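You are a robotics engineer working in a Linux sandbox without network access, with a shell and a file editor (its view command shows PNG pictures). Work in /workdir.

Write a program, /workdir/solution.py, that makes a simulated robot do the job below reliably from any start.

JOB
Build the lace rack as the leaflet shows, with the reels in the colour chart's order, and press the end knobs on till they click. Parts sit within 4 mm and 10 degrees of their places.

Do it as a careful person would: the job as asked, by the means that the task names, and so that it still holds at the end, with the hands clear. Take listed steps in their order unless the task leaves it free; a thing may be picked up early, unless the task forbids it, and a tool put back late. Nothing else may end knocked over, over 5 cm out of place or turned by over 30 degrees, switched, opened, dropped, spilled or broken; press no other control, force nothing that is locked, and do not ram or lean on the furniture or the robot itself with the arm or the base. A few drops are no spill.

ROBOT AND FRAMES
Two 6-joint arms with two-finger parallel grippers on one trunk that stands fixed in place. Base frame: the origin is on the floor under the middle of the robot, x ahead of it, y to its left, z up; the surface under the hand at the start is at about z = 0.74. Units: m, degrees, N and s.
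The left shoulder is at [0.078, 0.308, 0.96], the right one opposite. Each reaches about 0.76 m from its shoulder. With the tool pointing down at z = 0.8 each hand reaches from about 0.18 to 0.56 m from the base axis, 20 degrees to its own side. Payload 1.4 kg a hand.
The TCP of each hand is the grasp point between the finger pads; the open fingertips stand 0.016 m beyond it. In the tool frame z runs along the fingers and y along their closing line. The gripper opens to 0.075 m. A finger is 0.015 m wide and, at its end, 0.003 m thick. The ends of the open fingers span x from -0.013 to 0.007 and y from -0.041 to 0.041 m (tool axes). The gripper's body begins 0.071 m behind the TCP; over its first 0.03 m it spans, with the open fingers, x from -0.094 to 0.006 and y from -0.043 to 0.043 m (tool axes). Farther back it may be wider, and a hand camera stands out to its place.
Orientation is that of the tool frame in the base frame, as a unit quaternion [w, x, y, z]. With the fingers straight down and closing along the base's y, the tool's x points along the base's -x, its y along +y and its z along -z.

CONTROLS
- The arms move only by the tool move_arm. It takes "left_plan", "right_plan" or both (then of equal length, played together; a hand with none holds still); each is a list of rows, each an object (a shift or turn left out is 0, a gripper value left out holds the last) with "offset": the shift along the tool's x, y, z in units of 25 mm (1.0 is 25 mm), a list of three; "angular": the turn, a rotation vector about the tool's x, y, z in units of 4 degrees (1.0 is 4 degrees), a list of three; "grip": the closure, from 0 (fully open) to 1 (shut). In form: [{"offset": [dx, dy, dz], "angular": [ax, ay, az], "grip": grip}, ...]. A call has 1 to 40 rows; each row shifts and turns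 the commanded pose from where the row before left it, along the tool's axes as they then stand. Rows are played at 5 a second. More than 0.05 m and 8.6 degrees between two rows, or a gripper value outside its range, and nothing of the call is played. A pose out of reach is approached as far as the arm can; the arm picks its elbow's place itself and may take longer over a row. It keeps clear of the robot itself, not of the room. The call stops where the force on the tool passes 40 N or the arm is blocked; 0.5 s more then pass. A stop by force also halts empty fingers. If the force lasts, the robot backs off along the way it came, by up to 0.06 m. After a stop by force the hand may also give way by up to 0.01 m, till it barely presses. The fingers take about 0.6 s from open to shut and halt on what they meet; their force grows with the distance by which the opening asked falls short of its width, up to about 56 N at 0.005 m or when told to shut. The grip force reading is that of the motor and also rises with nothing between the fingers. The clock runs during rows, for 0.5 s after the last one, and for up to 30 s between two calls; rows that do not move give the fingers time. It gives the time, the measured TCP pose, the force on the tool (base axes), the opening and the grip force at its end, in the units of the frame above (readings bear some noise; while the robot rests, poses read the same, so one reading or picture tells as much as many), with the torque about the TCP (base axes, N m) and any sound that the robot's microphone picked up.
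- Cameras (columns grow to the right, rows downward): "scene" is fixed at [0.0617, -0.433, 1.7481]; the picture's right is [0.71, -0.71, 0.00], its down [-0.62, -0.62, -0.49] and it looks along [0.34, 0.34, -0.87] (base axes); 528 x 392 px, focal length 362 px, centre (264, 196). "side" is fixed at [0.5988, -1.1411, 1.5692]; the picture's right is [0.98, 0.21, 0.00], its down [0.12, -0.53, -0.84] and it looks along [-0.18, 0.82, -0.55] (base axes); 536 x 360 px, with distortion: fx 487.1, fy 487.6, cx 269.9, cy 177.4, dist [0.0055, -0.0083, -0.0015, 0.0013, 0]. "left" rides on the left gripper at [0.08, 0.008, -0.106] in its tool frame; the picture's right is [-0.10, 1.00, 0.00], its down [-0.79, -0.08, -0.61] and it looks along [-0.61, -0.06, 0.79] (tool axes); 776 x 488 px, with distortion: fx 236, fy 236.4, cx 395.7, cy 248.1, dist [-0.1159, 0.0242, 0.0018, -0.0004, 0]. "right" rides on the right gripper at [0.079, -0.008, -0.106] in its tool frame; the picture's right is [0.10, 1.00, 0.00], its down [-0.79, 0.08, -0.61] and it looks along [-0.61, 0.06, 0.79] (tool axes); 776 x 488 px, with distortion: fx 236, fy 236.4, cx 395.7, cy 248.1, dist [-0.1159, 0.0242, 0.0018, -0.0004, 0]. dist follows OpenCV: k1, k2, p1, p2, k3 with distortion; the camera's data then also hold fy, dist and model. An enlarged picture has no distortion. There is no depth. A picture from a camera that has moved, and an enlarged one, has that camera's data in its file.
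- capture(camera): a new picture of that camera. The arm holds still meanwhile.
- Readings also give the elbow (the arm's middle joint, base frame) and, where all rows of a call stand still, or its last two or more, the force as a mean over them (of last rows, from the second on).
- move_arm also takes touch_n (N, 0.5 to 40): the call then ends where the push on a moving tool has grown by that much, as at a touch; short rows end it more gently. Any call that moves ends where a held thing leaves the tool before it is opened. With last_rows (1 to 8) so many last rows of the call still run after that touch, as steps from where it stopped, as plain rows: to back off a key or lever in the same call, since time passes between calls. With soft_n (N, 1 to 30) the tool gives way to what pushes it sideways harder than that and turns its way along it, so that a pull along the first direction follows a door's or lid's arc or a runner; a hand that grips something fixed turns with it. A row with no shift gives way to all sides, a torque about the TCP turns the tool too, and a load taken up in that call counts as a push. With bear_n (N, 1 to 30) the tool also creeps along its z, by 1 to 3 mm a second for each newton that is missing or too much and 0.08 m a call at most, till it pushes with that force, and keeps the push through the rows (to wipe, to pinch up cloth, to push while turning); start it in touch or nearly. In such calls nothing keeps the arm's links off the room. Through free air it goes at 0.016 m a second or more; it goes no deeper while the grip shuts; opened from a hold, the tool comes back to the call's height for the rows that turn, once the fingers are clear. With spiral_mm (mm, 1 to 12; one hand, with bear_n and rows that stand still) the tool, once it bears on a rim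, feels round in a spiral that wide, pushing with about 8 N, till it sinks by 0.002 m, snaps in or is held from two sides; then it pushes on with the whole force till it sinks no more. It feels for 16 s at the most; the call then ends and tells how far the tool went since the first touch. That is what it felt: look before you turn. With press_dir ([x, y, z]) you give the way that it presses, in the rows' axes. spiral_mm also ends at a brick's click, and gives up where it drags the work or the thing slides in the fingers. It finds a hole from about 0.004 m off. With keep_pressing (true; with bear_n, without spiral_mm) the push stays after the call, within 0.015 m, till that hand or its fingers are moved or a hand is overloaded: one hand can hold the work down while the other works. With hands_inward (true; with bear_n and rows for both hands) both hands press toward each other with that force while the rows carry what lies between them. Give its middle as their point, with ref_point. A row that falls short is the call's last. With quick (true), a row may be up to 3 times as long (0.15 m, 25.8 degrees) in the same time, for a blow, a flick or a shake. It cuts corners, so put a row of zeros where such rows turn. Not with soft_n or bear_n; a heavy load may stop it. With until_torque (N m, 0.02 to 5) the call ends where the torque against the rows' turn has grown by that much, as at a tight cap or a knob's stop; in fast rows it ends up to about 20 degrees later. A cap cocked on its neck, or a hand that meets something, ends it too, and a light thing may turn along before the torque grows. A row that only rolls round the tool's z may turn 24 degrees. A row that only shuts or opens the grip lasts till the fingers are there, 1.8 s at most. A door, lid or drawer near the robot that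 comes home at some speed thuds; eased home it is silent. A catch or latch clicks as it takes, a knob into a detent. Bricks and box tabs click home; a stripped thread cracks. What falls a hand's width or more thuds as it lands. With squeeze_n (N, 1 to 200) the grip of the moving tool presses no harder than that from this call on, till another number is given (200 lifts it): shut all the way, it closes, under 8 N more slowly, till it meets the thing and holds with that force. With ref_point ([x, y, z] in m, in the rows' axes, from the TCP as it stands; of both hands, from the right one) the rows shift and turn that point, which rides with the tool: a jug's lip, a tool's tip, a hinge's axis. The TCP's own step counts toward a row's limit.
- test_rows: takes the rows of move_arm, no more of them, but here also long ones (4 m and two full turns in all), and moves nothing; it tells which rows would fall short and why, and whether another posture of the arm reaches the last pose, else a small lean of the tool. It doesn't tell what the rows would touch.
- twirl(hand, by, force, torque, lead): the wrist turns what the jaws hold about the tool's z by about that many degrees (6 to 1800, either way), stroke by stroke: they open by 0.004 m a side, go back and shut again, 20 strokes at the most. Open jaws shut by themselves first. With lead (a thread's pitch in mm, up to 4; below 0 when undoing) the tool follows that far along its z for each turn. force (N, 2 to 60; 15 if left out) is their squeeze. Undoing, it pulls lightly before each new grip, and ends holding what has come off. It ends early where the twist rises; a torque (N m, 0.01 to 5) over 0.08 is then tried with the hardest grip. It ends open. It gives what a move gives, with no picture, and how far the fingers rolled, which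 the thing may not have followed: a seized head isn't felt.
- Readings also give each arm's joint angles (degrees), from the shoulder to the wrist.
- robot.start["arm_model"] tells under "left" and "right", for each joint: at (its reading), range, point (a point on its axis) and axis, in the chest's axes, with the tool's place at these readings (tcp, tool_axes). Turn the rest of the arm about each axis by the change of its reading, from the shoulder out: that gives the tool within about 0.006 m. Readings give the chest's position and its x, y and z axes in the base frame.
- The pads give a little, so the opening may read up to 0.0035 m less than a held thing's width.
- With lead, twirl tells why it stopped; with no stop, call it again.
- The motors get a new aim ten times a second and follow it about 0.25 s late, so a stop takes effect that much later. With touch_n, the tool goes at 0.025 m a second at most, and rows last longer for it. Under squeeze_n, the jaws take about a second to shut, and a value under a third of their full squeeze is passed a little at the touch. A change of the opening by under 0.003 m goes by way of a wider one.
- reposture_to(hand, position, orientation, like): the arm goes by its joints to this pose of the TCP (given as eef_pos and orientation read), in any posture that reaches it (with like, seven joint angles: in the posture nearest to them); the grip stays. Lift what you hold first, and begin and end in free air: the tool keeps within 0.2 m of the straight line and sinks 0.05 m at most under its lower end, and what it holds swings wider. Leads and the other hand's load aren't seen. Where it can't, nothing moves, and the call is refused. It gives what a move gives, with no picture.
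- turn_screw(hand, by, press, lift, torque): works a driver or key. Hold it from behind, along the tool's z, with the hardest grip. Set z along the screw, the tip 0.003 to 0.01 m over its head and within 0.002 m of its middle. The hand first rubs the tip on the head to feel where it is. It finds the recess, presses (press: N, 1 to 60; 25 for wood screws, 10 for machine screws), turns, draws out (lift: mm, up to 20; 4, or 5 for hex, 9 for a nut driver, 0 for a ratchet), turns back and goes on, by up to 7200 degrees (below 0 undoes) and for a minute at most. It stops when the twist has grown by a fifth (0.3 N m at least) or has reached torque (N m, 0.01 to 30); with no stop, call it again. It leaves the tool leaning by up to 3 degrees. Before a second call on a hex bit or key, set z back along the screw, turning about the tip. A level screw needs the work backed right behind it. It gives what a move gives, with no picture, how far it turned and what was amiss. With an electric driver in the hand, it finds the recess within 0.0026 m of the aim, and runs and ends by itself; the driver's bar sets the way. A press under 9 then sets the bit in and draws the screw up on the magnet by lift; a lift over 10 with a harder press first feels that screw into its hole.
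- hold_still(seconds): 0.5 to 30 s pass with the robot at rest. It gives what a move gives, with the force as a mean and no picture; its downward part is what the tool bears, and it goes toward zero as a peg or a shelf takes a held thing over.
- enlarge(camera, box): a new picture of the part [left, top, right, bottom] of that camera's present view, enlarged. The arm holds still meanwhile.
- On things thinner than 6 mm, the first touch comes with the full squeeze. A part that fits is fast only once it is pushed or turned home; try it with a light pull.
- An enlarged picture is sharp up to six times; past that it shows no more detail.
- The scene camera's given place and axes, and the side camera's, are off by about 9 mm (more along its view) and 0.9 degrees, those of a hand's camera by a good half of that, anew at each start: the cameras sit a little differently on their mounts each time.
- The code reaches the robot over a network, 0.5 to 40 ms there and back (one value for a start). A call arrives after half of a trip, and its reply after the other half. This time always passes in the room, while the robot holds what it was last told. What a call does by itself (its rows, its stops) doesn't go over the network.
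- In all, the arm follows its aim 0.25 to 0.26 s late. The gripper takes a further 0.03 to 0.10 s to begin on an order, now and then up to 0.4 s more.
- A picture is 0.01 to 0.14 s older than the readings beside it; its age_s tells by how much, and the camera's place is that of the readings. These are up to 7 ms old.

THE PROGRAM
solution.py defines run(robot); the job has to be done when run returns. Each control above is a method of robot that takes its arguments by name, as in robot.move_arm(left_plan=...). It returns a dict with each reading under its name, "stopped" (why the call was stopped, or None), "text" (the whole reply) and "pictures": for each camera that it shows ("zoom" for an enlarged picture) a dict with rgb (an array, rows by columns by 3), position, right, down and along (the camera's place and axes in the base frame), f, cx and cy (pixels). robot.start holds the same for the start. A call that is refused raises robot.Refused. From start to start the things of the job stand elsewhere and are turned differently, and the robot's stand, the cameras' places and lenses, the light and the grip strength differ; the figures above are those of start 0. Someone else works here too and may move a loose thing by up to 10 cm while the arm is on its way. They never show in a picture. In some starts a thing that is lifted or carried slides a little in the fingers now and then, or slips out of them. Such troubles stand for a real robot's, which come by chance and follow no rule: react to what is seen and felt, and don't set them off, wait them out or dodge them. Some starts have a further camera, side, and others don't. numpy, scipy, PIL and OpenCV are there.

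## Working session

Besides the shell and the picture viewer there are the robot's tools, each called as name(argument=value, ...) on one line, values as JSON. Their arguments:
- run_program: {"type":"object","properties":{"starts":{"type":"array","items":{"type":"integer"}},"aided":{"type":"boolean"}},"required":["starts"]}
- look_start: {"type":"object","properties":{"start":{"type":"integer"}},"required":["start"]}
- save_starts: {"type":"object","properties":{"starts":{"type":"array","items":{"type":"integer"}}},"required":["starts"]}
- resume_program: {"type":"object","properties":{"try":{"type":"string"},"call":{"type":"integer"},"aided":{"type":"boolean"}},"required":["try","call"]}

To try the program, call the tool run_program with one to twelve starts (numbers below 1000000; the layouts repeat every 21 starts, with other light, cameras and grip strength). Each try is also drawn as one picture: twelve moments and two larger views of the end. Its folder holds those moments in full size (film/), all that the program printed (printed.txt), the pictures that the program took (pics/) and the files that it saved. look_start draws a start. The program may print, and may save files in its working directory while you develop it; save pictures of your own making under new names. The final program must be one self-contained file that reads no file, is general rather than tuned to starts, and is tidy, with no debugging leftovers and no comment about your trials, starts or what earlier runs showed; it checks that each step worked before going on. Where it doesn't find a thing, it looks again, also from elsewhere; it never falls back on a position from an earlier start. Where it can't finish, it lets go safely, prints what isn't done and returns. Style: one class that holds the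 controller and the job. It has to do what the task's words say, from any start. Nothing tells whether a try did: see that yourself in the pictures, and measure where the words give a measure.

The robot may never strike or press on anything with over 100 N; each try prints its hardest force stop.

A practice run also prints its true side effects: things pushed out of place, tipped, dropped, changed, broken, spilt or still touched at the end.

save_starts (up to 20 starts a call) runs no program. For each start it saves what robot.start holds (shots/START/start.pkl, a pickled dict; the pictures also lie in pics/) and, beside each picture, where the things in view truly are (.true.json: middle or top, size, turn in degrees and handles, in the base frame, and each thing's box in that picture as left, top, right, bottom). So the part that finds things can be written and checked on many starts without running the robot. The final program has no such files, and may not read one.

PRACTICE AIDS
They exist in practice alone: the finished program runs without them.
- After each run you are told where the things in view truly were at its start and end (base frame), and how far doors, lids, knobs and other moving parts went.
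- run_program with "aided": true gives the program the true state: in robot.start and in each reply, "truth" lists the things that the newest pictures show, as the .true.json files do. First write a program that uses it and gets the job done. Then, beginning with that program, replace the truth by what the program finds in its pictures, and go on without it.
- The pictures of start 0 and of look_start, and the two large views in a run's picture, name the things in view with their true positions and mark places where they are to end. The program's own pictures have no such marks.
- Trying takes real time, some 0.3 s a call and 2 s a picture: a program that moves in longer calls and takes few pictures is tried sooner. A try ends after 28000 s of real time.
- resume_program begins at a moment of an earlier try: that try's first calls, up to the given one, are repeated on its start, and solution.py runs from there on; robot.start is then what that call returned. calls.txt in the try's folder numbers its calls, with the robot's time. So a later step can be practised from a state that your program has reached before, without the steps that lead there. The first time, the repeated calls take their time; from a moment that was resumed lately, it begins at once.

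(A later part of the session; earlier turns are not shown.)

```bash
cd /workdir; cat dev/src/10_geom.py
```

```text
"""Builds the lace rack with two soft arms and their hand cameras.

One Kalman filter holds the errors of the arms and cameras and the pose of every part. Parts are found
by colour and measured by fitting their edges. Each part is measured against its place, in one picture,
just before it goes in, and is looked at again afterwards.

The rack's own axes: x runs along the rods to their tips, y toward the high step, z up.
"""
from contextlib import contextmanager
from functools import lru_cache
from types import SimpleNamespace

import cv2
import numpy as np
from scipy.optimize import linear_sum_assignment
from scipy.sparse import coo_matrix
from scipy.sparse.csgraph import dijkstra
from scipy.spatial import ConvexHull

MM, DEG = 0.001, np.pi / 180
X, Y, Z = np.eye(3)
inv, norm = np.linalg.inv, np.linalg.norm
TABLE = 0.74

# The rack, as the leaflet and the colour chart show it: rods from low to high, reels from the upright out.
CHART = (('red', 'orange', 'yellow', 'green'), ('teal', 'blue', 'purple', 'pink'), ('black', 'white', 'brown', 'grey'))
REELS = [colour for row in CHART for colour in row]
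RODS = ['low rod', 'middle rod', 'high rod']
KNOBS = ['first knob', 'second knob', 'third knob']
PLATE, WALL, SLOT = 12 * MM, 34 * MM, -47.7 * MM
HOLES = np.array([[0, -75, 68], [0, 0, 103], [0, 75, 138]]) * MM
CRADLES = np.array([(x, y, 36) for x in (-82.5, -27.5, 27.5, 82.5) for y in (-90, 0, 90)]) * MM
BOARD_HALF, ROD_HALF, HEAD, REEL_HALF, KNOB_HALF = np.array([14, 65.5, 17, 9, 12]) * MM

# Colours beside the table's: log red / green, log blue / green, log brightness.
TINTS = {'slate': (-0.07, 0.12, -1.0), 'walnut': (0.24, -0.15, -0.75), 'oak': (0.19, -0.2, -0.65),
         'brass': (0.18, -0.55, -0.4), 'red': (0.74, 0.05, -0.8), 'orange': (0.5, -0.34, -0.42),
         'yellow': (0.13, -0.83, -0.38), 'green': (-0.48, -0.22, -0.8), 'teal': (-0.67, 0.15, -0.67),
         'blue': (-0.27, 0.6, -0.75), 'purple': (0.25, 0.62, -0.74), 'pink': (0.44, 0.31, -0.3),
         'black': (-0.04, 0.06, -1.06), 'white': (-0.02, 0.09, 0.11), 'brown': (0.24, -0.13, -0.95),
         'grey': (-0.03, 0.09, -0.29)}
FINISH = {'base': ['slate', 'walnut'], 'upright': ['oak'], **dict.fromkeys(RODS, ['brass']),
          **dict.fromkeys(KNOBS, ['walnut']), **{reel: [reel] for reel in REELS},
          'reels': [reel for reel in REELS if reel != 'brown']}

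# The arms: each joint's axis and the link that follows it, its range, stiffness and lag from friction.
SIDE, OTHER = {'left': 1, 'right': -1}, {'left': 'right', 'right': 'left'}
AXES = (Z, Y, Y, Y, X, Z)
LINKS = np.array([[20, 0, 0], [0, 0, 264], [-60, 0, 245], [0, 0, 74], [0, 0, 166.3], [44, 0, 0]]) * MM
LOWEST, HIGHEST = np.array([[-100, -60, 24, -84, -84, -114], [100, 110, 160, 84, 84, 114]]) * DEG
STIFFNESS = np.array([80, 80, 80, 10, 10, 10.])
LAG = np.array([0.28, 0.72, 0.5, 0.42, 0.45, 0.31]) * DEG
OPEN = 75 * MM


class Trouble(Exception):
    """A step did not work."""


# ---------------------------------------------------------------- poses and kinematics

def unit(v):
    return v / np.maximum(norm(v, axis=-1, keepdims=True), 1e-12)


def pose(place=(0, 0, 0), turn=(0, 0, 0)):
    """The 4 x 4 pose with this place and this rotation vector or matrix."""
    turn = np.asarray(turn, float)
    out = np.eye(4)
    out[:3, :3] = turn if turn.ndim == 2 else cv2.Rodrigues(turn)[0]
    out[:3, 3] = place
    return out


def spin(axis, degrees):
    return pose(turn=axis * degrees * DEG)


def nudge(step):
    return pose(step[:3], step[3:])


def gap(a, b):
    """The shift and turn, in a's axes, that take pose a to pose b."""
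    step = inv(a) @ b
    return np.r_[step[:3, 3], cv2.Rodrigues(step[:3, :3])[0].ravel()]


def apply(frame, points):
    return points @ frame[:3, :3].T + frame[:3, 3]


def skew(v):
    return np.array([[0, -v[2], v[1]], [v[2], 0, -v[0]], [-v[1], v[0], 0]])


def seen_from(child):
    """The matrix that turns a small motion of a frame into that of a child fixed in it."""
    back = child[:3, :3].T
    out = np.zeros((6, 6))
    out[:3, :3] = out[3:, 3:] = back
    out[:3, 3:] = -back @ skew(child[:3, 3])
    return out


def heading(frame):
    """The direction of a frame's x axis on the table, in degrees."""
    return np.arctan2(frame[1, 0], frame[0, 0]) / DEG


def downward(place, yaw=0, tilt=0):
    """The tool pointing down, and by tilt toward the direction yaw, with its camera trailing."""
    return pose(place) @ spin(Z, yaw) @ spin(Y, 180 - tilt)


def spread(shift, turn):
    """Standard deviations of a pose, given in mm and degrees."""
    return np.r_[np.broadcast_to(shift, 3) * MM, np.broadcast_to(turn, 3) * DEG]


def forward(hand, joints):
    """The tool's pose, and how it moves in its own axes with each joint."""
    turn, place = np.eye(3), np.array([0.06, 0.3 * SIDE[hand], 0.96])
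    axes, pivots = np.zeros((2, 6, 3))
    for i in range(6):
        axes[i], pivots[i] = turn @ AXES[i], place
        turn = turn @ cv2.Rodrigues(AXES[i] * joints[i])[0]
        place = place + turn @ LINKS[i]
    return pose(place, turn), np.c_[np.cross(axes, place - pivots) @ turn, axes @ turn].T


def inverse(hand, tool):
    """The joint angles for a tool pose; the elbow comes out straight where the pose is too far."""
    x, y, z = apply(tool, -LINKS[4] - LINKS[5]) - [0.06, 0.3 * SIDE[hand], 0.96]
    azimuth = np.arctan2(y, x)
    turn = cv2.Rodrigues(-Z * azimuth)[0] @ tool[:3, :3]
    pitch = np.arctan2(-turn[0, 2], -turn[2, 2]) + np.pi
    out, up = np.hypot(x, y) - LINKS[0, 0] - LINKS[3, 2] * np.sin(pitch), z - LINKS[3, 2] * np.cos(pitch)
    upper, fore = norm(LINKS[1]), norm(LINKS[2])
    bend = np.arccos(np.clip((out ** 2 + up ** 2 - upper ** 2 - fore ** 2) / (2 * upper * fore), -1, 1))
    shoulder = np.arctan2(out, up) - np.arctan2(fore * np.sin(bend), upper + fore * np.cos(bend))
    elbow = bend + np.arctan2(-LINKS[2, 0], LINKS[2, 2])
    return np.array([azimuth, shoulder, elbow, pitch - shoulder - elbow,
                     -np.arcsin(np.clip(turn[1, 2], -1, 1)), np.arctan2(turn[1, 0], turn[1, 1])])


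def leeway(joints):
    """The degrees left to the nearest end of a joint's range."""
    return np.minimum(joints - LOWEST, HIGHEST - joints).min() / DEG


def eased(count):
    """Fractions of a way that start and end gently."""
    return np.sin(np.arange(1, count + 1) / count * np.pi / 2) ** 2


# ---------------------------------------------------------------- shapes (sizes in mm)
# An edge sample is a row: place, tangent, the normals of its two faces, 1 if it only shows as an outline,
# and the number of its edge.
# A solid is a convex body, given by its planes.

def straight(a, b, one, other, count, outline=1):
    a, b = np.asarray(a, float), np.asarray(b, float)
    along = (np.arange(count)[:, None] + 0.5) / count
    return np.c_[(a + along * (b - a)) * MM, np.tile(np.r_[unit(b - a), unit(one), unit(other), outline], (count, 1))]


def circle(x, radius, one, other, count=24, outline=1, at=(0, 0, 0)):
    """A ring round the x axis; the faces' normals are given as (axial, radial)."""
    angle = np.arange(count) * 2 * np.pi / count
    out = np.c_[0 * angle, np.cos(angle), np.sin(angle)]
    faces = [unit(axial * X + radial * out) for axial, radial in (one, other)]
    return np.c_[(x * X + radius * out) * MM + at, np.cross(X, out), faces[0], faces[1], np.full(count, outline)]


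def flanks(start, end, radius, count, eye):
    """The two outlines of a cylinder round the x axis."""
    distance = max(np.hypot(eye[1], eye[2]) / MM, 1e-6)
    angles = np.arctan2(eye[2], eye[1]) + np.array([1, -1]) * np.arccos(min(radius / distance, 1))
    rows = []
    for angle in angles:
        out = np.array([0, np.cos(angle), np.sin(angle)])
        face = unit(eye) if distance > 1.2 * radius else -unit(eye)
        rows.append(straight(start * X + radius * out, end * X + radius * out, face, face, count, 0))
    return rows


def solid(points):
    planes = np.unique(ConvexHull(np.asarray(points) * MM).equations.round(5), axis=0)
    return np.resize(planes, (18, 4))


def moved(solids, frame):
    """The solids of a body that stands at this pose."""
    return solids @ inv(frame)


def box(xs, ys, zs):
    return solid([(x, y, z) for x in xs for y in ys for z in zs])


def drum(start, end, radius):
    angles = np.arange(12) * np.pi / 6
    return solid([(x, radius * np.cos(a), radius * np.sin(a)) for x in (start, end) for a in angles])


def lattice(xs, ys, zs):
    return np.stack(np.meshgrid(xs, ys, zs, indexing='ij'), -1).reshape(-1, 3) * MM


def hoops(xs, radius, count=8):
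    return np.vstack([circle(x, radius, (1, 0), (1, 0), count)[:, :3] for x in xs])


def numbered(edges, first=0):
    return np.vstack([np.c_[edge, np.full(len(edge), first + i)] for i, edge in enumerate(edges)] + [np.zeros((0, 14))])


def shape(edges, solids, skin, cylinders=(), weight=0.0, middle=(0, 0, 0)):
    """A part's model: edge samples, solids, points on its skin, cylinders, weight in N, centre of mass."""
    return SimpleNamespace(edges=numbered(edges), solids=np.array(solids), skin=skin, cylinders=cylinders,
                           weight=weight, middle=np.array(middle) * MM)


def base_shape():
    slot, edges, solids = SLOT / MM, [], [box((-92.5, 92.5), (-128, 128), (0, 12))]
    for side in (1, -1):
        for out, along, half, length, count in ((side * X, Y, 92.5, 124, 24), (side * Y, X, 128, 88, 18)):
            for inset, z, one, other in ((2, 12, Z, Z + out), (0, 10, Z + out, out), (0, 2, out, out - Z),
                                         (2, 0, out - Z, -Z)):
                mid = out * (half - inset) + z * Z
                edges.append(straight(mid - length * along, mid + length * along, one, other, count))
        out, end = side * X, side * Y
        for half, z, one, other, outline, length in ((26.2, 34, out, Z, 1, 124), (26.2, 12, out, out, 0, 124),
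                                                     (14.5, 32, Z - out, -out, 1, 112),
                                                     (16.5, 34, Z, Z - out, 1, 112)):
            x = slot + side * half
            edges.append(straight((x, -length, z), (x, length, z), one, other, 20, outline))
        edges += [straight((slot - 26, side * 125, 34), (slot + 26, side * 125, 34), end, Z, 6),
                  straight((slot - 26, side * 125, 12), (slot + 26, side * 125, 12), end, end, 6, 0),
                  straight((slot - 14, side * 113.5, 32), (slot + 14, side * 113.5, 32), Z - end, -end, 4)]
        edges += [straight((slot + side * 26.2, k * 125, 12), (slot + side * 26.2, k * 125, 34), out, k * Y, 4)
                  for k in (1, -1)]
        solids += [box((slot + side * 14.5, slot + side * 26.2), (-125, 125), (0, 34)),
                   box((slot - 15, slot + 15), (side * 113.5, side * 125), (0, 34))]
    rim = np.vstack([lattice((-92.5, 92.5), np.linspace(-128, 128, 14), [0]),
                     lattice(np.linspace(-74, 74, 9), (-128, 128), [0])])
    return shape(edges, solids, rim)


def upright_shape():
    def corner(y, z, start):
        return [(y + 20 * np.cos(a), z + 20 * np.sin(a)) for a in np.linspace(start, start - 90, 4) * DEG]

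    outline = ([(-112.5, 0)] + corner(-92.5, 78, 180) + [(-37.5, 98)] + corner(-17.5, 113, 180) + [(37.5, 133)]
               + corner(57.5, 148, 180) + corner(92.5, 148, 90) + [(112.5, 0), (-112.5, 0)])
    edges = []
    for side in (1, -1):
        for (y0, z0), (y1, z1) in zip(outline, outline[1:]):
            edges.append(straight((side * 14, y0, z0), (side * 14, y1, z1), side * X, np.array([0, z0 - z1, y1 - y0]),
                                  int(np.hypot(y1 - y0, z1 - z0) / 7) + 1))
        edges += [circle(side * 14, 5.5, (side, 0), (side, 0), 16, 0, hole) for hole in HOLES]
    steps = ([(-112.5, 0), (-37.5, 0), (-37.5, 98)] + corner(-92.5, 78, 180),
             [(-37.5, 0), (37.5, 0), (37.5, 133)] + corner(-17.5, 113, 180),
             [(37.5, 0), (112.5, 0)] + corner(57.5, 148, 180) + corner(92.5, 148, 90))
    solids = [solid([(x, y, z) for x in (-14, 14) for y, z in step]) for step in steps]
    return shape(edges, solids, lattice((-14, 14), np.linspace(-112.5, 112.5, 12), (0, 45, 90)), (), 4.3, (0, 13, 70))


def turned(profile, count, creases=()):
    """The rings and cylinders of a turned part, from the corners (x, radius) of its profile."""
    faces = [(-1, 0)] + [(r0 - r1, x1 - x0) for (x0, r0), (x1, r1) in zip(profile, profile[1:])] + [(1, 0)]
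    rings = [circle(x, r, faces[i], faces[i + 1], count, i not in creases) for i, (x, r) in enumerate(profile)]
    return rings, [(x0, x1, r0, int((x1 - x0) / 5) + 4) for (x0, r0), (x1, r1) in zip(profile, profile[1:])
                   if r0 == r1 and x1 - x0 > 3]


def rod_shape():
    edges, cylinders = turned([(-65.5, 7.9), (-63.5, 9.9), (-49.5, 9.9), (-48.5, 8.9), (-48.5, 4), (63.7, 4), (65.5, 2.5)], 20)
    return shape(edges[:4] + edges[5:], [drum(-65.5, -48.5, 10), drum(-48.5, 65.5, 4)],
                 np.vstack([hoops((-65, -49), 10), hoops(np.linspace(-40, 65, 8), 4, 4)]), cylinders, 0.9, (-26, 0, 0))


def reel_shape():
    edges, cylinders = turned([(-9, 29), (-7.8, 29), (-7.8, 27.6), (7.8, 27.6), (7.8, 29), (9, 29)], 40)
    for side in (1, -1):
        face = (side, 0)
        edges += [circle(side * 9, 13.5, face, face, 20, 0), circle(side * 9, 7, face, (0, -1), 16)]
    return shape(edges[:2] + edges[4:], [drum(-9, 9, 27)], hoops((-9, 9), 29, 12), cylinders, 0.3)


def reels_shape():
    """All reels as they stand in their tray."""
    one = reel_shape()
    return shape([circle(x, 29, (x, 0), (0, 1), 20, 1, cradle) for cradle in CRADLES for x in (-9, 9)],
                 [moved(one.solids[0], pose(cradle)) for cradle in CRADLES], np.vstack([one.skin + at for at in CRADLES]))


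def knob_shape():
    edges, cylinders = turned([(-12, 7.5), (-8.4, 11.4), (12, 11.4)], 28, [0])
    return shape(edges, [drum(-10, 12, 11)], hoops((-12, 12), 11.4), cylinders, 0.1)


@lru_cache(maxsize=64)
def finger_shape(width):
    """The fingers' outline as their own camera sees it, with the solids of the whole gripper."""
    edges, solids, skin, face = [], [box((-96, 7), (-62, 62), (-300, -59))], [], X - Z
    inner = ((16, -12, 3), (-11, -30, 7.7), (-38, -47, 19.5), (-66, -90, 28))
    for side in (1, -1):
        def at(x, y, z):
            return x, side * (width / MM / 2 + y), z

        for a, b, count in (((6, 1.3, 16), (6, 3.2, 16), 4), ((6, 3.2, 14.5), (6.2, 7.7, -10.6), 12),
                            ((6.2, 7.7, -10.6), (6, 20.5, -40), 16), ((-12.2, 1.2, 14), (-23, 1.2, 0), 6),
                            ((-23, 1.2, 0), (-32.2, 1.2, -15), 8), ((-32.2, 1.2, -15), (-44.3, 1.5, -35), 10)):
            edges.append(straight(at(*a), at(*b), face, face, count, 0))
        for pair in zip(inner, inner[1:]):
            solids.append(solid([at(x, y, z) for z, far, thick in pair for x in (6, far) for y in (0, thick)]))
        for z in np.linspace(16, -66, 10):
            far, thick = (np.interp(-z, [-row[0] for row in inner], [row[k] for row in inner]) for k in (1, 2))
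            skin += [at(x, y, z) for x in np.linspace(6, far, 4) for y in (0, thick)]
    body = lattice(np.linspace(-94, 6, 6), np.linspace(-43, 43, 5), (-71, -101))
    camera = np.vstack([lattice((66, 94), (-20, 0, 20), (-120, -92)), lattice((25, 45), [0], [-104])])
    wrist = hoops((-190, -150, -120), 52, 10)[:, [1, 2, 0]] - LINKS[5]
    return shape(edges, solids, np.vstack([np.array(skin) * MM, body, camera, wrist]))


SHAPES = {'base': base_shape(), 'upright': upright_shape(), 'reels': reels_shape(), **dict.fromkeys(RODS, rod_shape()),
          **dict.fromkeys(REELS, reel_shape()), **dict.fromkeys(KNOBS, knob_shape())}


def distance(points, solids):
    """How far each point lies outside the nearest solid, at the least."""
    return (solids[..., :3] @ points.T + solids[..., 3:]).max(1).min(0)


def hidden(points, eye, solids):
    """Which points have a solid between them and the eye."""
    start = solids[..., :3] @ points.T + solids[..., 3:]
    rate = (solids[..., :3] @ eye + solids[..., 3])[..., None] - start
    cut = -start / np.where(np.abs(rate) < 1e-12, 1e-12, rate)
    enter, leave = np.where(rate < 0, cut, 0).max(1), np.where(rate < 0, 1, cut).min(1)
    return (np.minimum(leave, 1) > np.maximum(enter, 0)).any(0)


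# ---------------------------------------------------------------- pictures

def project(view, points):
    """The pixels of points in the camera's axes; points out of the view go to (-1, -1)."""
    depth = np.maximum(points[..., 2], 0.01)
    x, y = points[..., 0] / depth, points[..., 1] / depth
    k1, k2, p1, p2, k3 = view.dist
    square = np.minimum(x * x + y * y, 6)
    gain = 1 + square * (k1 + square * (k2 + square * k3))
    u = view.fx * (x * gain + 2 * p1 * x * y + p2 * (square + 2 * x * x)) + view.cx
    v = view.fy * (y * gain + 2 * p2 * x * y + p1 * (square + 2 * y * y)) + view.cy
    height, width = view.rgb.shape[:2]
    inside = (points[..., 2] > 0.02) & (square < 5) & (u > 2) & (u < width - 3) & (v > 2) & (v < height - 3)
    return np.where(inside[..., None], np.stack([u, v], -1), -1)


def steps_across(view, pixels, normals, reach):
    """For each pixel the four strongest colour steps along its normal: their offsets and weights."""
    stride = 2.0 ** max(-1, np.ceil(np.log2(reach / 24)))
    if stride not in view.blurred:
        view.blurred[stride] = cv2.GaussianBlur(np.sqrt(view.rgb.astype(np.float32) + 8), (0, 0), max(0.7, stride))
    offsets = np.arange(-reach - 2 * stride, reach + 2.1 * stride, stride)
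    across = pixels[:, None] + offsets[:, None] * normals[:, None]
    profile = 0
    for aside in (-3 * stride, 0, 3 * stride):
        grid = (across + aside * (normals[:, None, ::-1] * [1, -1])).astype(np.float32)
        profile = profile + cv2.remap(view.blurred[stride], grid[..., 0], grid[..., 1], cv2.INTER_LINEAR,
                                      borderMode=cv2.BORDER_REPLICATE) / 3
    slope = norm(profile[:, 4:] - profile[:, :-4], axis=2) / 2
    peaks = np.where((slope[:, 1:-1] > slope[:, :-2]) & (slope[:, 1:-1] >= slope[:, 2:]), slope[:, 1:-1], 0)
    rows, best = np.arange(len(pixels))[:, None], np.argsort(-peaks, 1)[:, :4]
    before, top, after = (slope[rows, best + k] for k in range(3))
    fine = np.clip(0.5 * (before - after) / np.minimum(before - 2 * top + after, -1e-6), -0.5, 0.5)
    strength = peaks[rows, best]
    weights = strength ** 2 / (strength ** 2 + 0.15 ** 2) * np.sqrt(strength / (strength[:, :1] + 1e-6))
    return offsets[best + 3] + stride * fine, weights


def fit_steps(rates, offsets, weights, centre, start, widths):
    """Robust least squares: rates @ z meets one offset of each row, with z a unit normal about centre."""
    z = start
    for width in widths:
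        likely = weights * np.exp(-0.5 * ((offsets - (rates @ z)[:, None]) / width) ** 2)
        share = likely / (likely.sum(1, keepdims=True) + 0.1) / (2 * width) ** 2
        information = rates.T @ (rates * share.sum(1)[:, None])
        z = np.linalg.solve(information + np.eye(len(z)), rates.T @ (share * offsets).sum(1) + centre)
    return SimpleNamespace(z=z, information=information, support=likely.max(1),
                           score=likely.max(1).sum() - 0.5 * np.sum((z - centre) ** 2))


def fit_edges(view, model, placed, prior, solids, rng):
    """Moves a model, placed in the camera's axes with this covariance, onto the picture's edges."""
    root, z, reach = np.linalg.cholesky(prior), np.zeros(6), None
    own = model.solids + [0, 0, 0, 0.7 * MM]
    while True:
        frame = placed @ nudge(root @ z)
        eye = inv(frame)[:3, 3]
        edges = np.vstack([model.edges, numbered([e for each in model.cylinders for e in flanks(*each, eye)], 1000)])
        sight = eye - edges[:, :3]
        one, other = (edges[:, 6:9] * sight).sum(1) > 0, (edges[:, 9:12] * sight).sum(1) > 0
        edges = edges[(one | other) & ((edges[:, 12] == 0) | (one != other))]
        points = apply(frame, edges[:, :3])
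        pixels, ahead = project(view, points), project(view, points + 1e-5 * edges[:, 3:6] @ frame[:3, :3].T)
        shown = (pixels[:, 0] > 0) & (ahead[:, 0] > 0)
        if solids is not None:
            shown &= ~hidden(edges[:, :3], eye, own) & ~hidden(points, np.zeros(3), solids)
        if shown.sum() < 10:
            return None
        edges, points, pixels = edges[shown], points[shown], pixels[shown]
        normals = unit(ahead[shown] - pixels)[:, ::-1] * [1, -1]
        pull = np.stack([((project(view, points + 1e-6 * axis) - pixels) * normals).sum(1) * 1e6
                         for axis in frame[:3, :3].T], 1).clip(-1e5, 1e5)
        rates = np.c_[pull, np.cross(edges[:, :3], pull)] @ root
        finest = max(0.6, 0.15 * MM * view.fx / np.median(points[:, 2]))
        starts = [np.zeros(6)]
        if reach is None:
            reach = np.clip(3 * np.percentile(norm(rates, axis=1), 80), 8 * finest, 90)
            trials = rng.normal(size=(500, 6)) * rng.uniform(0.3, 1.4, (500, 1))
            offsets, weights = steps_across(view, pixels, normals, reach)
            misses = offsets[::2] - (trials @ rates[::2].T)[..., None]
            starts += list(trials[np.argsort(-(weights[::2] / (1 + (8 * misses / reach) ** 2)).max(2).sum(1))[:6]])
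        else:
            offsets, weights = steps_across(view, pixels, normals, reach)
        widths = np.geomspace(max(reach / 5, 1.4 * finest), max(reach / 16, finest), 7)
        fit = max((fit_steps(rates, offsets, weights, -z, start, widths) for start in starts), key=lambda f: f.score)
        if reach <= 4 * finest:
            break
        z, reach = z + fit.z, max(reach / 2.5, 4 * finest)
    # Each edge may lie a little off the model as a whole, so that thin parts tell little about their distance.
    slack = (edges[:, 13:] == np.unique(edges[:, 13])) * (0.15 * MM * view.fx / points[:, 2:])
    none = np.zeros(slack.shape[1])
    fit = fit_steps(np.c_[rates, slack], offsets, weights, np.r_[-z, none], np.r_[fit.z, none], [finest] * 3)
    z, both, back = z + fit.z[:6], fit.information, inv(root)
    information = both[:6, :6] - both[:6, 6:] @ np.linalg.solve(both[6:, 6:] + np.eye(len(none)), both[6:, :6])
    return SimpleNamespace(pose=placed @ nudge(root @ z), information=back.T @ information @ back, pull=back.T @ z,
                           surprise=norm(z), support=fit.support.mean(), count=len(pixels), pixels=pixels,
                           supports=fit.support, slack=(edges[:, 13], slack @ fit.z[6:] * points[:, 2] / view.fx / MM))


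def tints(rgb):
    logs = np.log(rgb.astype(np.float32) + 4)
    return np.stack([logs[..., 0] - logs[..., 1], logs[..., 2] - logs[..., 1], logs.mean(-1)], -1)


def likeness(seen, colours):
    """How surely each pixel has one of these colours rather than the table's, from 0 to 1."""
    alike = 0
    for colour in colours:
        tint = np.array(TINTS[colour], np.float32)
        play = 0.05 + 0.22 * norm(tint[:2])
        alike = np.maximum(alike, np.exp(-0.5 * np.square((seen - tint) / np.float32([play, play, 0.3])).sum(-1)))
    table = np.exp(-0.5 * np.square((seen - np.float32([0, 0, -0.15])) / np.float32([0.04, 0.04, 0.3])).sum(-1))
    return alike / (alike + table + 0.1)


def on_table(spot):
    """The pose of a spot (x, y, yaw) on the table."""
    return pose((spot[0], spot[1], TABLE), Z * spot[2])


def rests(name):
    """The ways in which a part may lie, the one in which it is laid out first."""
    if name in RODS:
        return [pose(24 * MM * Z), pose(7 * MM * Z) @ spin(Y, 3)]
    if name in REELS:
        return [pose(34 * MM * Z), pose(REEL_HALF * Z) @ spin(Y, 90)]
    if name in KNOBS:
        return [pose(KNOB_HALF * Z) @ spin(Y, angle) for angle in (90, 0)]
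    return [np.eye(4)]


def likely_spots(name, rest, views, count, rng):
    """The spots at which a part's silhouette best covers its colour in the views, with their scores."""
    solids, corners = moved(SHAPES[name].solids, rest), apply(rest, SHAPES[name].edges[:, :3])
    size = np.ptp(corners, axis=0).max()
    margin = np.clip(size / 12, 8 * MM, 18 * MM)
    cloud = rng.uniform(corners.min(0) - margin, corners.max(0) + margin, (6000, 3))
    depth = distance(cloud, solids)
    probes = np.stack([cloud[depth < -MM][:48], cloud[(depth > margin / 3) & (depth < margin)][:48]], 1).reshape(-1, 3)
    eyes = [[0.35 * np.array([np.cos(a) * np.cos(e), np.sin(a) * np.cos(e), np.sin(e)])
             for e in np.arange(5, 90, 10) * DEG] for a in np.arange(0, 360, 15) * DEG]
    covered = np.array([[hidden(3 * probes - 2 * eye, eye, solids) for eye in row] for row in eyes])
    maps = [np.where(view.free, likeness(view.tints, FINISH[name]), -1) for view in views]

    def sample(view, chart, points):
        pixels = np.rint(project(view, apply(inv(view.camera), points))).astype(int)
        return np.where(pixels[..., 0] > 0, chart[pixels[..., 1], pixels[..., 0]], -1)

    def score(spots, used):
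        place, turn = np.c_[spots[:, :2], np.full(len(spots), TABLE)], np.exp(1j * spots[:, 2:])
        flat = turn * (probes[:used, 0] + 1j * probes[:used, 1])
        points = place[:, None] + np.stack([flat.real, flat.imag, 0 * flat.real + probes[:used, 2]], -1)
        sums = np.zeros((4, len(spots)))
        for view, chart in zip(views, maps):
            eye = view.camera[:3, 3] - place
            around = np.rint((np.arctan2(eye[:, 1], eye[:, 0]) - spots[:, 2]) / (15 * DEG)).astype(int) % 24
            inside = covered[around, (np.arcsin(unit(eye)[:, 2]) / (10 * DEG)).astype(int).clip(0, 8), :used]
            values = sample(view, chart, points)
            inside, outside = inside & (values >= 0), ~inside & (values >= 0)
            sums += np.array([(values * inside).sum(1), inside.sum(1), (values * outside).sum(1), outside.sum(1)]) * (
                0.4 / norm(eye, axis=1)) ** 2
        return sums[0] / (sums[1] + 0.1 * used) - (sums[2] + 0.01 * used) / (sums[3] + 0.03 * used)

    grid = lattice(np.arange(120, 780, 4), np.arange(-720, 780, 4), [TABLE / MM + corners[:, 2].mean() / MM])
    middle = np.mean([np.maximum(sample(view, chart, grid), 0) for view, chart in zip(views, maps)], 0)
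    best = np.argsort(-middle * rng.uniform(0.4, 1, len(grid)))[:min(1500, (middle > 0.4 / len(views)).sum())]
    yaws = np.arange(0, 360, 360 if abs(rest[2, 0]) > 0.9 else 6 if size > 0.1 else 20) * DEG
    spots = np.c_[np.repeat(grid[best, :2], len(yaws), 0), np.tile(yaws, len(best))]
    for used, kept in ((12, 8000), (32, 2500), (96, 1000)):
        spots = spots[np.argsort(-score(spots, used))[:kept]]
    found = []
    while len(spots) and len(found) < count:
        spot, scale = spots[0], np.array([margin, margin, 3 * margin / size]) / 2
        for shrink in (1, 0.5, 0.25):
            near = np.vstack([spot, spot + rng.normal(size=(80, 3)) * scale * shrink])
            scores = score(near, 96)
            spot = near[np.argmax(scores)]
        found.append((scores.max(), spot))
        other_way = np.cos(spots[:, 2] - spots[0, 2]) < 0.7 if size > 0.1 else False
        spots = spots[(norm(spots[:, :2] - spots[0, :2], axis=1) > max(size / 4, 25 * MM)) | other_way]
    return sorted(found, key=lambda pair: -pair[0])
```

```bash
cd /workdir; cat dev/src/20_belief.py
```

```text
class LaceRack:
    """The controller and the job."""

    # Each arm's share of the filter, with how far off it may be at first.
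    ERRORS = {'joints': np.array([1.2, 1.2, 1.2, 3, 3, 3]) * DEG, 'sag': np.array([0, 0.02, 0.03, 0.06, 0.06, 0]),
              'stand': np.full(3, 3 * MM), 'tool': spread((2, 2, 4), 0.5), 'wobble': spread(1.2, 0.3),
              'camera': spread((4, 4, 7), 0.5)}

    def __init__(self, robot):
        self.robot, self.rng = robot, np.random.default_rng(0)
        self.slots, sizes = {}, []
        shares = [((hand, kind), size) for hand in SIDE for kind, size in self.ERRORS.items()]
        for key, size in shares + [(name, np.zeros(6)) for name in SHAPES]:
            self.slots[key] = slice(len(sizes), len(sizes) + len(size))
            sizes += list(size)
        self.state, self.cover = np.zeros(len(sizes)), np.diag(np.square(sizes))
        self.parent, self.local, self.arms = {}, {}, {}
        for hand in SIDE:
            tool, picture = self.read_tool(robot.start, hand), robot.start['pictures'][hand]
            self.arms[hand] = SimpleNamespace(
                joints=inverse(hand, tool), command=tool, width=OPEN, held=None, sense=np.zeros(6),
                lead=np.array([-LAG, LAG]), push=np.zeros(3), mount=inv(tool) @ self.read_camera(picture),
                lens=self.make_view(hand, picture), table=None)
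        self.done = []

    # ------------------------------------------------------------ what is where

    @staticmethod
    def read_tool(reply, hand):
        w, *axis = unit(np.array(reply[hand + '_orientation'], float))
        return pose(reply[hand + '_eef_pos'], np.eye(3) + 2 * w * skew(axis) + 2 * skew(axis) @ skew(axis))

    @staticmethod
    def read_camera(picture):
        left, _, right = np.linalg.svd(np.array([picture['right'], picture['down'], picture['along']]).T)
        return pose(picture['position'], left @ right)

    def error(self, hand, kind):
        return self.state[self.slots[hand, kind]]

    def chain(self, name):
        """The true pose of a hand, of (hand, 'camera') or of a part, and how it moves with the filter's state."""
        if name is None:
            return np.eye(4), np.zeros((6, len(self.state)))
        if name in SIDE:
            joints = self.arms[name].joints
            lever = self.levers(name, joints)
            flange, motion = forward(name, joints + self.error(name, 'joints') + lever * self.error(name, 'sag'))
            rates = np.zeros((6, len(self.state)))
            rates[:, self.slots[name, 'joints']], rates[:, self.slots[name, 'sag']] = motion, motion * lever
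            rates[:3, self.slots[name, 'stand']] = flange[:3, :3].T
            rates[:, self.slots[name, 'tool']] = rates[:, self.slots[name, 'wobble']] = np.eye(6)
            tool = nudge(self.error(name, 'tool') + self.error(name, 'wobble'))
            return pose(self.error(name, 'stand')) @ flange @ tool, rates
        parent, local = (self.parent[name], self.local[name]) if name in SHAPES else (name[0], self.arms[name[0]].mount)
        frame, rates = self.chain(parent)
        local = local @ nudge(self.state[self.slots[name]])
        rates = seen_from(local) @ rates
        rates[:, self.slots[name]] = np.eye(6)
        return frame @ local, rates

    @staticmethod
    def levers(hand, joints):
        tool, motion = forward(hand, joints)
        return tool[2, :3] @ motion[:3]

    def where(self, name, seen_by=None):
        return inv(self.chain(seen_by)[0]) @ self.chain(name)[0]

    def joints_for(self, hand, tool):
        """The joint readings at which the tool truly has this pose."""
        flange = pose(-self.error(hand, 'stand')) @ tool @ inv(nudge(self.error(hand, 'tool') + self.error(hand, 'wobble')))
        joints = inverse(hand, flange) - self.error(hand, 'joints')
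        return joints - self.levers(hand, joints) * self.error(hand, 'sag')

    def tool_at(self, hand, joints):
        """The true pose of the tool at these joint readings."""
        true = joints + self.error(hand, 'joints') + self.levers(hand, joints) * self.error(hand, 'sag')
        return (pose(self.error(hand, 'stand')) @ forward(hand, true)[0]
                @ nudge(self.error(hand, 'tool') + self.error(hand, 'wobble')))

    def put(self, name, parent, local, doubt, axes=None):
        """Starts a part's estimate afresh: on the table (parent None), in a hand or on another part."""
        slot = self.slots[name]
        self.parent[name], self.local[name] = parent, local
        self.state[slot] = self.cover[slot] = self.cover[:, slot] = 0
        self.loosen(name, doubt, axes)

    def attach(self, name, parent, nominal=None, kept=np.ones(6)):
        """Hands a part over to a new parent. In all but the kept motions it takes the nominal pose there."""
        placed, rates = self.relative(name, parent)
        local = placed if nominal is None else nudge(kept * gap(np.eye(4), placed @ inv(nominal))) @ nominal
        change, slot = np.eye(len(self.state)), self.slots[name]
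        change[slot] = seen_from(local) * kept @ seen_from(inv(placed)) @ rates
        self.parent[name], self.local[name], self.state[slot] = parent, local, 0
        self.cover = change @ self.cover @ change.T

    def loosen(self, key, doubt, axes=None):
        """Adds doubt to an estimate, in its own axes or in those given."""
        root = np.diag(doubt) if axes is None else seen_from(inv(axes) @ self.where(key)) * doubt
        self.cover[self.slots[key], self.slots[key]] += root @ root.T

    def take_joints(self, hand, joints):
        """Notes a new reading. The play in the joints forgets itself as the arm moves."""
        arm, slot = self.arms[hand], self.slots[hand, 'wobble']
        kept = np.exp(-np.maximum(np.abs(joints - arm.joints) - 0.15 * DEG, 0).sum() / (25 * DEG))
        self.state[slot] *= kept
        self.cover[slot] *= kept
        self.cover[:, slot] *= kept
        self.loosen((hand, 'wobble'), self.ERRORS['wobble'] * np.sqrt(1 - kept ** 2))
        arm.joints = joints

    def solids(self, leave_out=()):
        """The solids of all known parts but those left out, in the base frame."""
        found = [moved(SHAPES[name].solids, self.where(name)) for name in self.parent if name not in leave_out]
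        return np.vstack(found + [box((-500, 1500), (-1500, 1500), (0, TABLE / MM))[None]])

    def hand_solids(self, hand):
        return moved(finger_shape(self.arms[hand].width).solids, self.where(hand))

    # ------------------------------------------------------------ measuring

    @staticmethod
    def make_view(hand, picture):
        return SimpleNamespace(hand=hand, rgb=picture['rgb'], fx=picture['f'], fy=picture.get('fy', picture['f']),
                               cx=picture['cx'], cy=picture['cy'], dist=picture.get('dist', np.zeros(5)), blurred={})

    def picture(self, hand, points=None, border=12):
        """A picture from a hand's camera, enlarged round these points if any are given."""
        arm = self.arms[hand]
        pixels = np.zeros((0, 2)) if points is None else project(arm.lens, apply(inv(self.where((hand, 'camera'))), points))
        pixels = pixels[pixels[:, 0] > 0]
        size = np.array(arm.lens.rgb.shape[1::-1])
        part = max(((np.ptp(pixels, axis=0) + 2 * border) / size).max(), 1 / 5) if len(pixels) else 1
        if part < 0.6:
            corner = np.clip((pixels.min(0) + pixels.max(0) - part * size) / 2, 0, (1 - part) * size)
            window = [int(v) for v in np.r_[corner, corner + part * size]]
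            picture = self.robot.enlarge(camera=hand, box=window)['pictures']['zoom']
        else:
            picture = self.robot.capture(camera=hand)['pictures'][hand]
        self.take_joints(hand, inverse(hand, self.read_camera(picture) @ inv(arm.mount)))
        view = self.make_view(hand, picture)
        view.joints, view.width = arm.joints, arm.width
        return view

    def in_front(self, view, leave_out=()):
        """All that may hide a part, in the camera's axes."""
        hands = [self.hand_solids(hand) - [0, 0, 0, 1.5 * MM] for hand in SIDE]
        parts = self.solids(leave_out)[:-1] + [0, 0, 0, 0.3 * MM]
        return moved(np.vstack(hands + [parts]), inv(self.where((view.hand, 'camera'))))

    def relative(self, name, seen_by):
        """A pose in another's axes, and how it moves with the filter's state."""
        (frame, rates), (origin, origin_rates) = self.chain(name), self.chain(seen_by)
        placed = inv(origin) @ frame
        return placed, rates - seen_from(placed) @ origin_rates

    def match(self, view, name):
        """Fits a part's edges, or the hand's own fingers, to a picture without changing the estimate."""
        own = name in SIDE
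        placed, rates = self.relative(name, (view.hand, 'camera'))
        noise = np.diag(spread(0.25, 0.12) ** 2)
        fit = fit_edges(view, finger_shape(self.arms[name].width) if own else SHAPES[name], placed,
                        rates @ self.cover @ rates.T + noise, None if own else self.in_front(view, [name]), self.rng)
        if fit:
            fit.name, fit.camera, fit.noise = name, (view.hand, 'camera'), noise
        return fit

    def accept(self, fit):
        """Updates the filter with a fit."""
        before = self.state.copy()
        for _ in range(3):
            placed, rates = self.relative(fit.name, fit.camera)
            shared = self.cover @ rates.T
            gain = shared @ inv(np.eye(6) + fit.information @ (rates @ shared + fit.noise))
            miss = gap(placed, fit.pose) + rates @ (self.state - before)
            self.state = before + gain @ (fit.information @ miss + fit.pull)
        self.cover = self.cover - gain @ fit.information @ shared.T
        self.cover = (self.cover + self.cover.T) / 2

    def measure(self, view, name, least=0.45):
        """Measures a part in a picture, and tells whether it is there."""
        fit = self.match(view, name)
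        good = fit is not None and fit.support >= least and fit.surprise < 6
        if good:
            self.accept(fit)
        return good

    def look(self, hand, names, points=None):
        """Takes a picture, enlarged on the points or else on the parts, and returns the parts that it confirms."""
        if points is None:
            points = np.vstack([apply(self.where(name), SHAPES[name].edges[:, :3]) for name in names])
        view = self.picture(hand, points)
        return [name for name in names if self.measure(view, name)]
```

```bash
cd /workdir; cat dev/src/30_motion.py
```

```text
    # ------------------------------------------------------------ moving

    def send(self, **plans):
        """Plays rows for one hand or both, and returns the reply."""
        count = max(len(rows) for rows in plans.values())
        for first in range(0, count, 40):
            reply = self.robot.move_arm(**{hand + '_plan': (rows + [{}] * count)[first:min(first + 40, count)]
                                           for hand, rows in plans.items()})
            for hand in plans:
                arm, tool = self.arms[hand], self.read_tool(reply, hand)
                self.take_joints(hand, inverse(hand, tool))
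                arm.width = min(reply[hand + '_grip_width'], OPEN)
                if reply['stopped']:
                    arm.command, arm.sense, arm.push = tool, np.zeros(6), np.zeros(3)
            if reply['stopped']:
                raise Trouble('the arm stopped: %s' % reply['stopped'])
        return reply

    def rows_along(self, hand, path, push):
        """The rows that lead the joints along a path, allowing for their friction, the load and a wanted push."""
        arm = self.arms[hand]
        anchor, rows = arm.joints, []
        weight = SHAPES[arm.held].weight if arm.held else 0
        middle = apply(self.where(arm.held, hand), SHAPES[arm.held].middle) if arm.held else np.zeros(3)
        for i, joints in enumerate(path):
            moving = np.abs(joints - anchor) > 0.08 * DEG
            arm.sense, anchor = np.where(moving, np.sign(joints - anchor), arm.sense), np.where(moving, joints, anchor)
            tool, motion = forward(hand, joints)
            force, load = (arm.push + (push - arm.push) * (i + 1) / len(path)) @ tool[:3, :3], weight * tool[2, :3]
            lead = arm.lead.mean(0) + arm.sense * (arm.lead[1] - arm.lead[0]) / 2
            aim = joints + lead + motion.T @ np.r_[force + load, np.cross(middle, load)] / STIFFNESS
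            rows += self.rows_to(hand, forward(hand, np.clip(aim, LOWEST - 3 * DEG, HIGHEST + 3 * DEG))[0])
        arm.push = push
        return rows

    def play(self, hand, path, push=None):
        """Follows a path of the joints. With no push given it lies in free air, where the friction is learnt."""
        arm = self.arms[hand]
        stirred = np.abs(np.array(path) - arm.joints).max(0) > 0.08 * DEG
        reply = self.send(**{hand: self.rows_along(hand, path, np.zeros(3) + (0 if push is None else push))})
        if push is None:
            miss = np.clip(path[-1] - arm.joints, -1.5 * DEG, 1.5 * DEG) * stirred
            arm.lead += miss * np.where(arm.sense == [[-1], [1]], 0.7, 0.35)
            half = np.clip((arm.lead[1] - arm.lead[0]) / 2, 0.5 * LAG, 1.4 * LAG)
            arm.lead = np.clip(arm.lead.mean(0), -3 * DEG, 3 * DEG) + np.array([-half, half])
        return reply

    def rows_to(self, hand, goal):
        arm = self.arms[hand]
        step = gap(arm.command, goal)
        count = int(max(norm(step[:3]) / 0.048, norm(step[3:]) / (8.3 * DEG))) + 1
        arm.command = goal
        return [{'offset': [float(v) for v in step[:3] @ pose(turn=step[3:] * i / count)[:3, :3] / count / 0.025],
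                 'angular': [float(v) for v in step[3:] / count / (4 * DEG)]} for i in range(count)]

    def line(self, hand, goal, pace=15 * MM, push=None):
        """Moves the tool straight to a pose, by about pace a row."""
        start = self.where(hand)
        step = gap(start, goal)
        count = int(max(norm(step[:3]), 0.2 * norm(step[3:])) / pace) + 2
        path = [self.joints_for(hand, start @ nudge(step * part)) for part in eased(count)]
        if leeway(path[-1]) < -4:
            raise Trouble('the %s hand cannot reach' % hand)
        return self.play(hand, path, push)

    def settle(self, hand, goal, point=(0, 0, 0), within=1.5 * MM):
        """Corrects until a point that rides with the tool is where the goal pose puts it."""
        point = np.asarray(point, float)
        for _ in range(4):
            if norm(apply(self.where(hand), point) - apply(goal, point)) < within:
                break
            self.play(hand, [self.joints_for(hand, goal)])

    def grip(self, hand, width):
        """Opens the fingers to a width, or shuts them with 0, and returns the width that they have then."""
        self.send(**{hand: [{'grip': float(1 - width / OPEN)}]})
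        return self.arms[hand].width

    def skin(self, hand, width=None):
        """Points on the hand and on what it holds, in the tool's axes."""
        arm = self.arms[hand]
        points = finger_shape(arm.width if width is None else width).skin
        return np.vstack([points, apply(self.where(arm.held, hand), SHAPES[arm.held].skin)]) if arm.held else points

    def travel(self, hand, goal, pace=28 * MM):
        """Goes by the joints to a pose or to joint angles, arching over whatever stands in the way."""
        arm = self.arms[hand]
        start, end = arm.joints, np.clip(goal if goal.ndim == 1 else self.joints_for(hand, goal), LOWEST, HIGHEST)
        points, solids = self.skin(hand), np.vstack([self.solids([arm.held]), self.hand_solids(OTHER[hand])])

        def room(joints):
            return distance(apply(self.tool_at(hand, joints), points), solids).min()

        def way(parts, lift):
            rise = np.minimum(1, 5 * np.minimum(parts, 1 - parts))
            across = np.clip((parts - 0.08) / 0.84, 0, 1) if lift else parts
            path = start + across[:, None] * (end - start)
            path[:, 1] -= lift * DEG * np.sin(rise * np.pi / 2)
            return path

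        parts = np.linspace(0, 1, 21)
        wanted = np.minimum(25 * MM, np.minimum(room(start) + 0.1 * parts, room(end) + 0.1 * (1 - parts)) - 2 * MM)
        best = -np.inf, 0
        for lift in (0, 6, 12, 18, 25, 32):
            best = max(best, (min(room(joints) - need for joints, need in zip(way(parts, lift), wanted)), -lift))
            if best[0] >= 0:
                break
        tools = [forward(hand, joints)[0] for joints in way(parts, -best[1])]
        steps = np.array([gap(a, b) for a, b in zip(tools, tools[1:])])
        length = np.r_[0, np.cumsum(np.maximum(norm(steps[:, :3], axis=1), 0.28 * norm(steps[:, 3:], axis=1)) + 1e-6)]
        count = int(length[-1] / pace) + 3
        self.play(hand, way(np.interp(eased(count) * length[-1], length, parts), -best[1]))

    def park(self, hand):
        self.travel(hand, np.array([25 * SIDE[hand], -8, 100, 76, 0, 25 * SIDE[hand]]) * DEG)
```

```bash
cd /workdir; cat dev/src/40_find.py
```

```text
    # ------------------------------------------------------------ finding

    def sweep(self, hand):
        """Pictures of the hand's side of the table. The first time, the fingers show how the camera sits."""
        arm, side, views, fingers = self.arms[hand], SIDE[hand], [], []
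        self.grip(hand, OPEN)
        for x, y, yaw, tilt in ((0.29, 0.4, 5, 10), (0.33, 0.18, 45, 20), (0.3, 0.06, -10, 10)):
            self.travel(hand, downward((x, y * side, 1.01), yaw * side, tilt))
            views.append(self.picture(hand))
            if arm.table is None:
                fingers.append(self.picture(hand, apply(self.where(hand), finger_shape(OPEN).edges[:, :3]), 25))
        if arm.table is None:
            fingers[-1].rgb = np.max([view.rgb for view in fingers], 0)
            self.measure(fingers[-1], hand)
            points = lattice(np.arange(250, 560, 10), np.arange(-500, 600, 10), [TABLE / MM])
            seen = np.vstack([self.tints_at(view, points) for view in views])
            arm.table = np.median(seen[seen[:, 2] > np.percentile(seen[:, 2], 60)], 0)
        self.park(hand)
        return views

    def camera_of(self, view):
        return self.tool_at(view.hand, view.joints) @ self.where((view.hand, 'camera'), view.hand)

    def tints_at(self, view, points):
        pixels = np.rint(project(view, apply(inv(self.camera_of(view)), points))).astype(int)
        return tints(view.rgb[pixels[:, 1], pixels[:, 0]][pixels[:, 0] > 0])

    @contextmanager
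    def back_at(self, view):
        """Takes the estimate of an arm back to the moment of a picture."""
        arm = self.arms[view.hand]
        joints, width, arm.width = arm.joints, arm.width, view.width
        self.take_joints(view.hand, view.joints)
        yield
        self.take_joints(view.hand, joints)
        arm.width = width

    def prepare(self, view, leave_out):
        """Gives a picture its colours, and blanks the fingers and the parts that are known."""
        view.camera, view.tints = self.camera_of(view), tints(view.rgb) - self.arms[view.hand].table
        fingers = finger_shape(view.width).skin[:-39]
        bodies = [apply(self.where(view.hand, (view.hand, 'camera')), half) for half in
                  (fingers[fingers[:, 1] > 0], fingers[fingers[:, 1] < 0], fingers[fingers[:, 2] < -0.05])]
        bodies += [apply(inv(view.camera) @ self.where(name), SHAPES[name].edges[:, :3])
                   for name in self.parent if name not in leave_out + ['base']]
        free = np.ones(view.rgb.shape[:2], np.uint8)
        for body in bodies:
            pixels = project(view, body)
            if (pixels[:, 0] > 0).sum() > 2:
                cv2.fillConvexPoly(free, cv2.convexHull(pixels[pixels[:, 0] > 0].astype(np.int32)), 0)
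        view.free = free > 0

    def try_spot(self, name, frame, views, keep=False):
        """How well a part's edges fit the nearest pictures at this pose; with keep, the fits are taken."""
        self.put(name, None, frame, spread((7, 7, 3 if name in REELS else 0.5), (0.2, 0.2, 5)), pose(frame[:3, 3]))
        supports = []
        for view in sorted(views, key=lambda view: norm(view.camera[:3, 3] - frame[:3, 3])):
            with self.back_at(view):
                fit = self.match(view, name)
                if fit and fit.count > len(SHAPES[name].edges) / 8:
                    supports.append(fit.support)
                    if keep and fit.support > 0.45:
                        self.accept(fit)
            if len(supports) == 2:
                break
        if not keep:
            del self.parent[name]
        return np.mean(supports) if supports else 0

    def find(self, names, views, ways=1):
        """Searches pictures for parts of one kind, in so many ways of lying. Tells whether all were found."""
        missing, ranked = list(names), []
        for name in names:
            self.parent.pop(name, None)
        for view in views:
            self.prepare(view, missing)
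        for rest in rests(names[0])[:ways]:
            for score, spot in likely_spots(names[0], rest, views, 3 + 2 * len(names), self.rng):
                frame = on_table(spot) @ rest
                if score > 0.2:
                    ranked.append((score + self.try_spot(names[0], frame, views), frame))
                    self.note('  candidate', names[0], score, ranked[-1][0], spot * [1000, 1000, 1 / DEG])
        for merit, frame in sorted(ranked, key=lambda pair: -pair[0]):
            points = apply(frame, SHAPES[names[0]].skin)
            taken = self.parent and np.percentile(distance(points, self.solids()[:-1]), 20) < 3 * MM
            if missing and merit > (1.1 if names[0] in KNOBS else 0.85) and not taken:
                self.try_spot(missing.pop(0), frame, views, True)
        return not missing

    def colour_of(self, frame, views):
        """The colour of the lace on a reel at this pose."""
        seen = []
        for view in views:
            eye = apply(inv(frame), self.camera_of(view)[:3, 3])
            lace = hoops((-2.5, 0, 2.5), 27.6, 36)
            sight = unit(eye - lace)
            lace = lace[(sight * lace * (Y + Z)).sum(1) > 0.4 * 27.6 * MM]
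            points = apply(frame, lace)
            points = points[points[:, 2] > frame[2, 3] + 15 * MM * (1 - abs(frame[2, 0])) - 5 * MM]
            seen.append(self.tints_at(view, points) - self.arms[view.hand].table)
        seen = np.vstack(seen)
        return np.median(seen, 0) if len(seen) else np.zeros(3)

    def find_reels(self, views):
        """Finds the tray of reels and tells the reels apart."""
        if not self.find(['reels'], views):
            return False
        frames = [self.where('reels') @ pose(cradle) for cradle in CRADLES]
        del self.parent['reels']
        colours = np.array([self.colour_of(frame, views) for frame in frames])
        unlike = norm((colours[:, None] - [TINTS[reel] for reel in REELS]) * [1, 1, 0.4], axis=2)
        for slot, reel in zip(*linear_sum_assignment(unlike)):
            self.put(REELS[reel], None, frames[slot], spread(2, (0.1, 1, 2)))
            self.note('  reel', REELS[reel], unlike[slot, reel], np.sort(unlike[slot])[:2] * 100)
        return True

    def survey(self):
        for hand in SIDE:
            self.park(hand)
        views = {hand: self.sweep(hand) for hand in SIDE}
        self.read_survey(views)

    def read_survey(self, views):
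        left, right = views['left'], views['right']
        self.find(['base'], left[1:])
        for view in right[::-1] + left[:1]:
            with self.back_at(view):
                self.measure(view, 'base', 0.6)
        self.find(['upright'], left)
        self.find_reels(right)
        self.find(RODS, left)
        self.find(KNOBS, left + right[1:])
```

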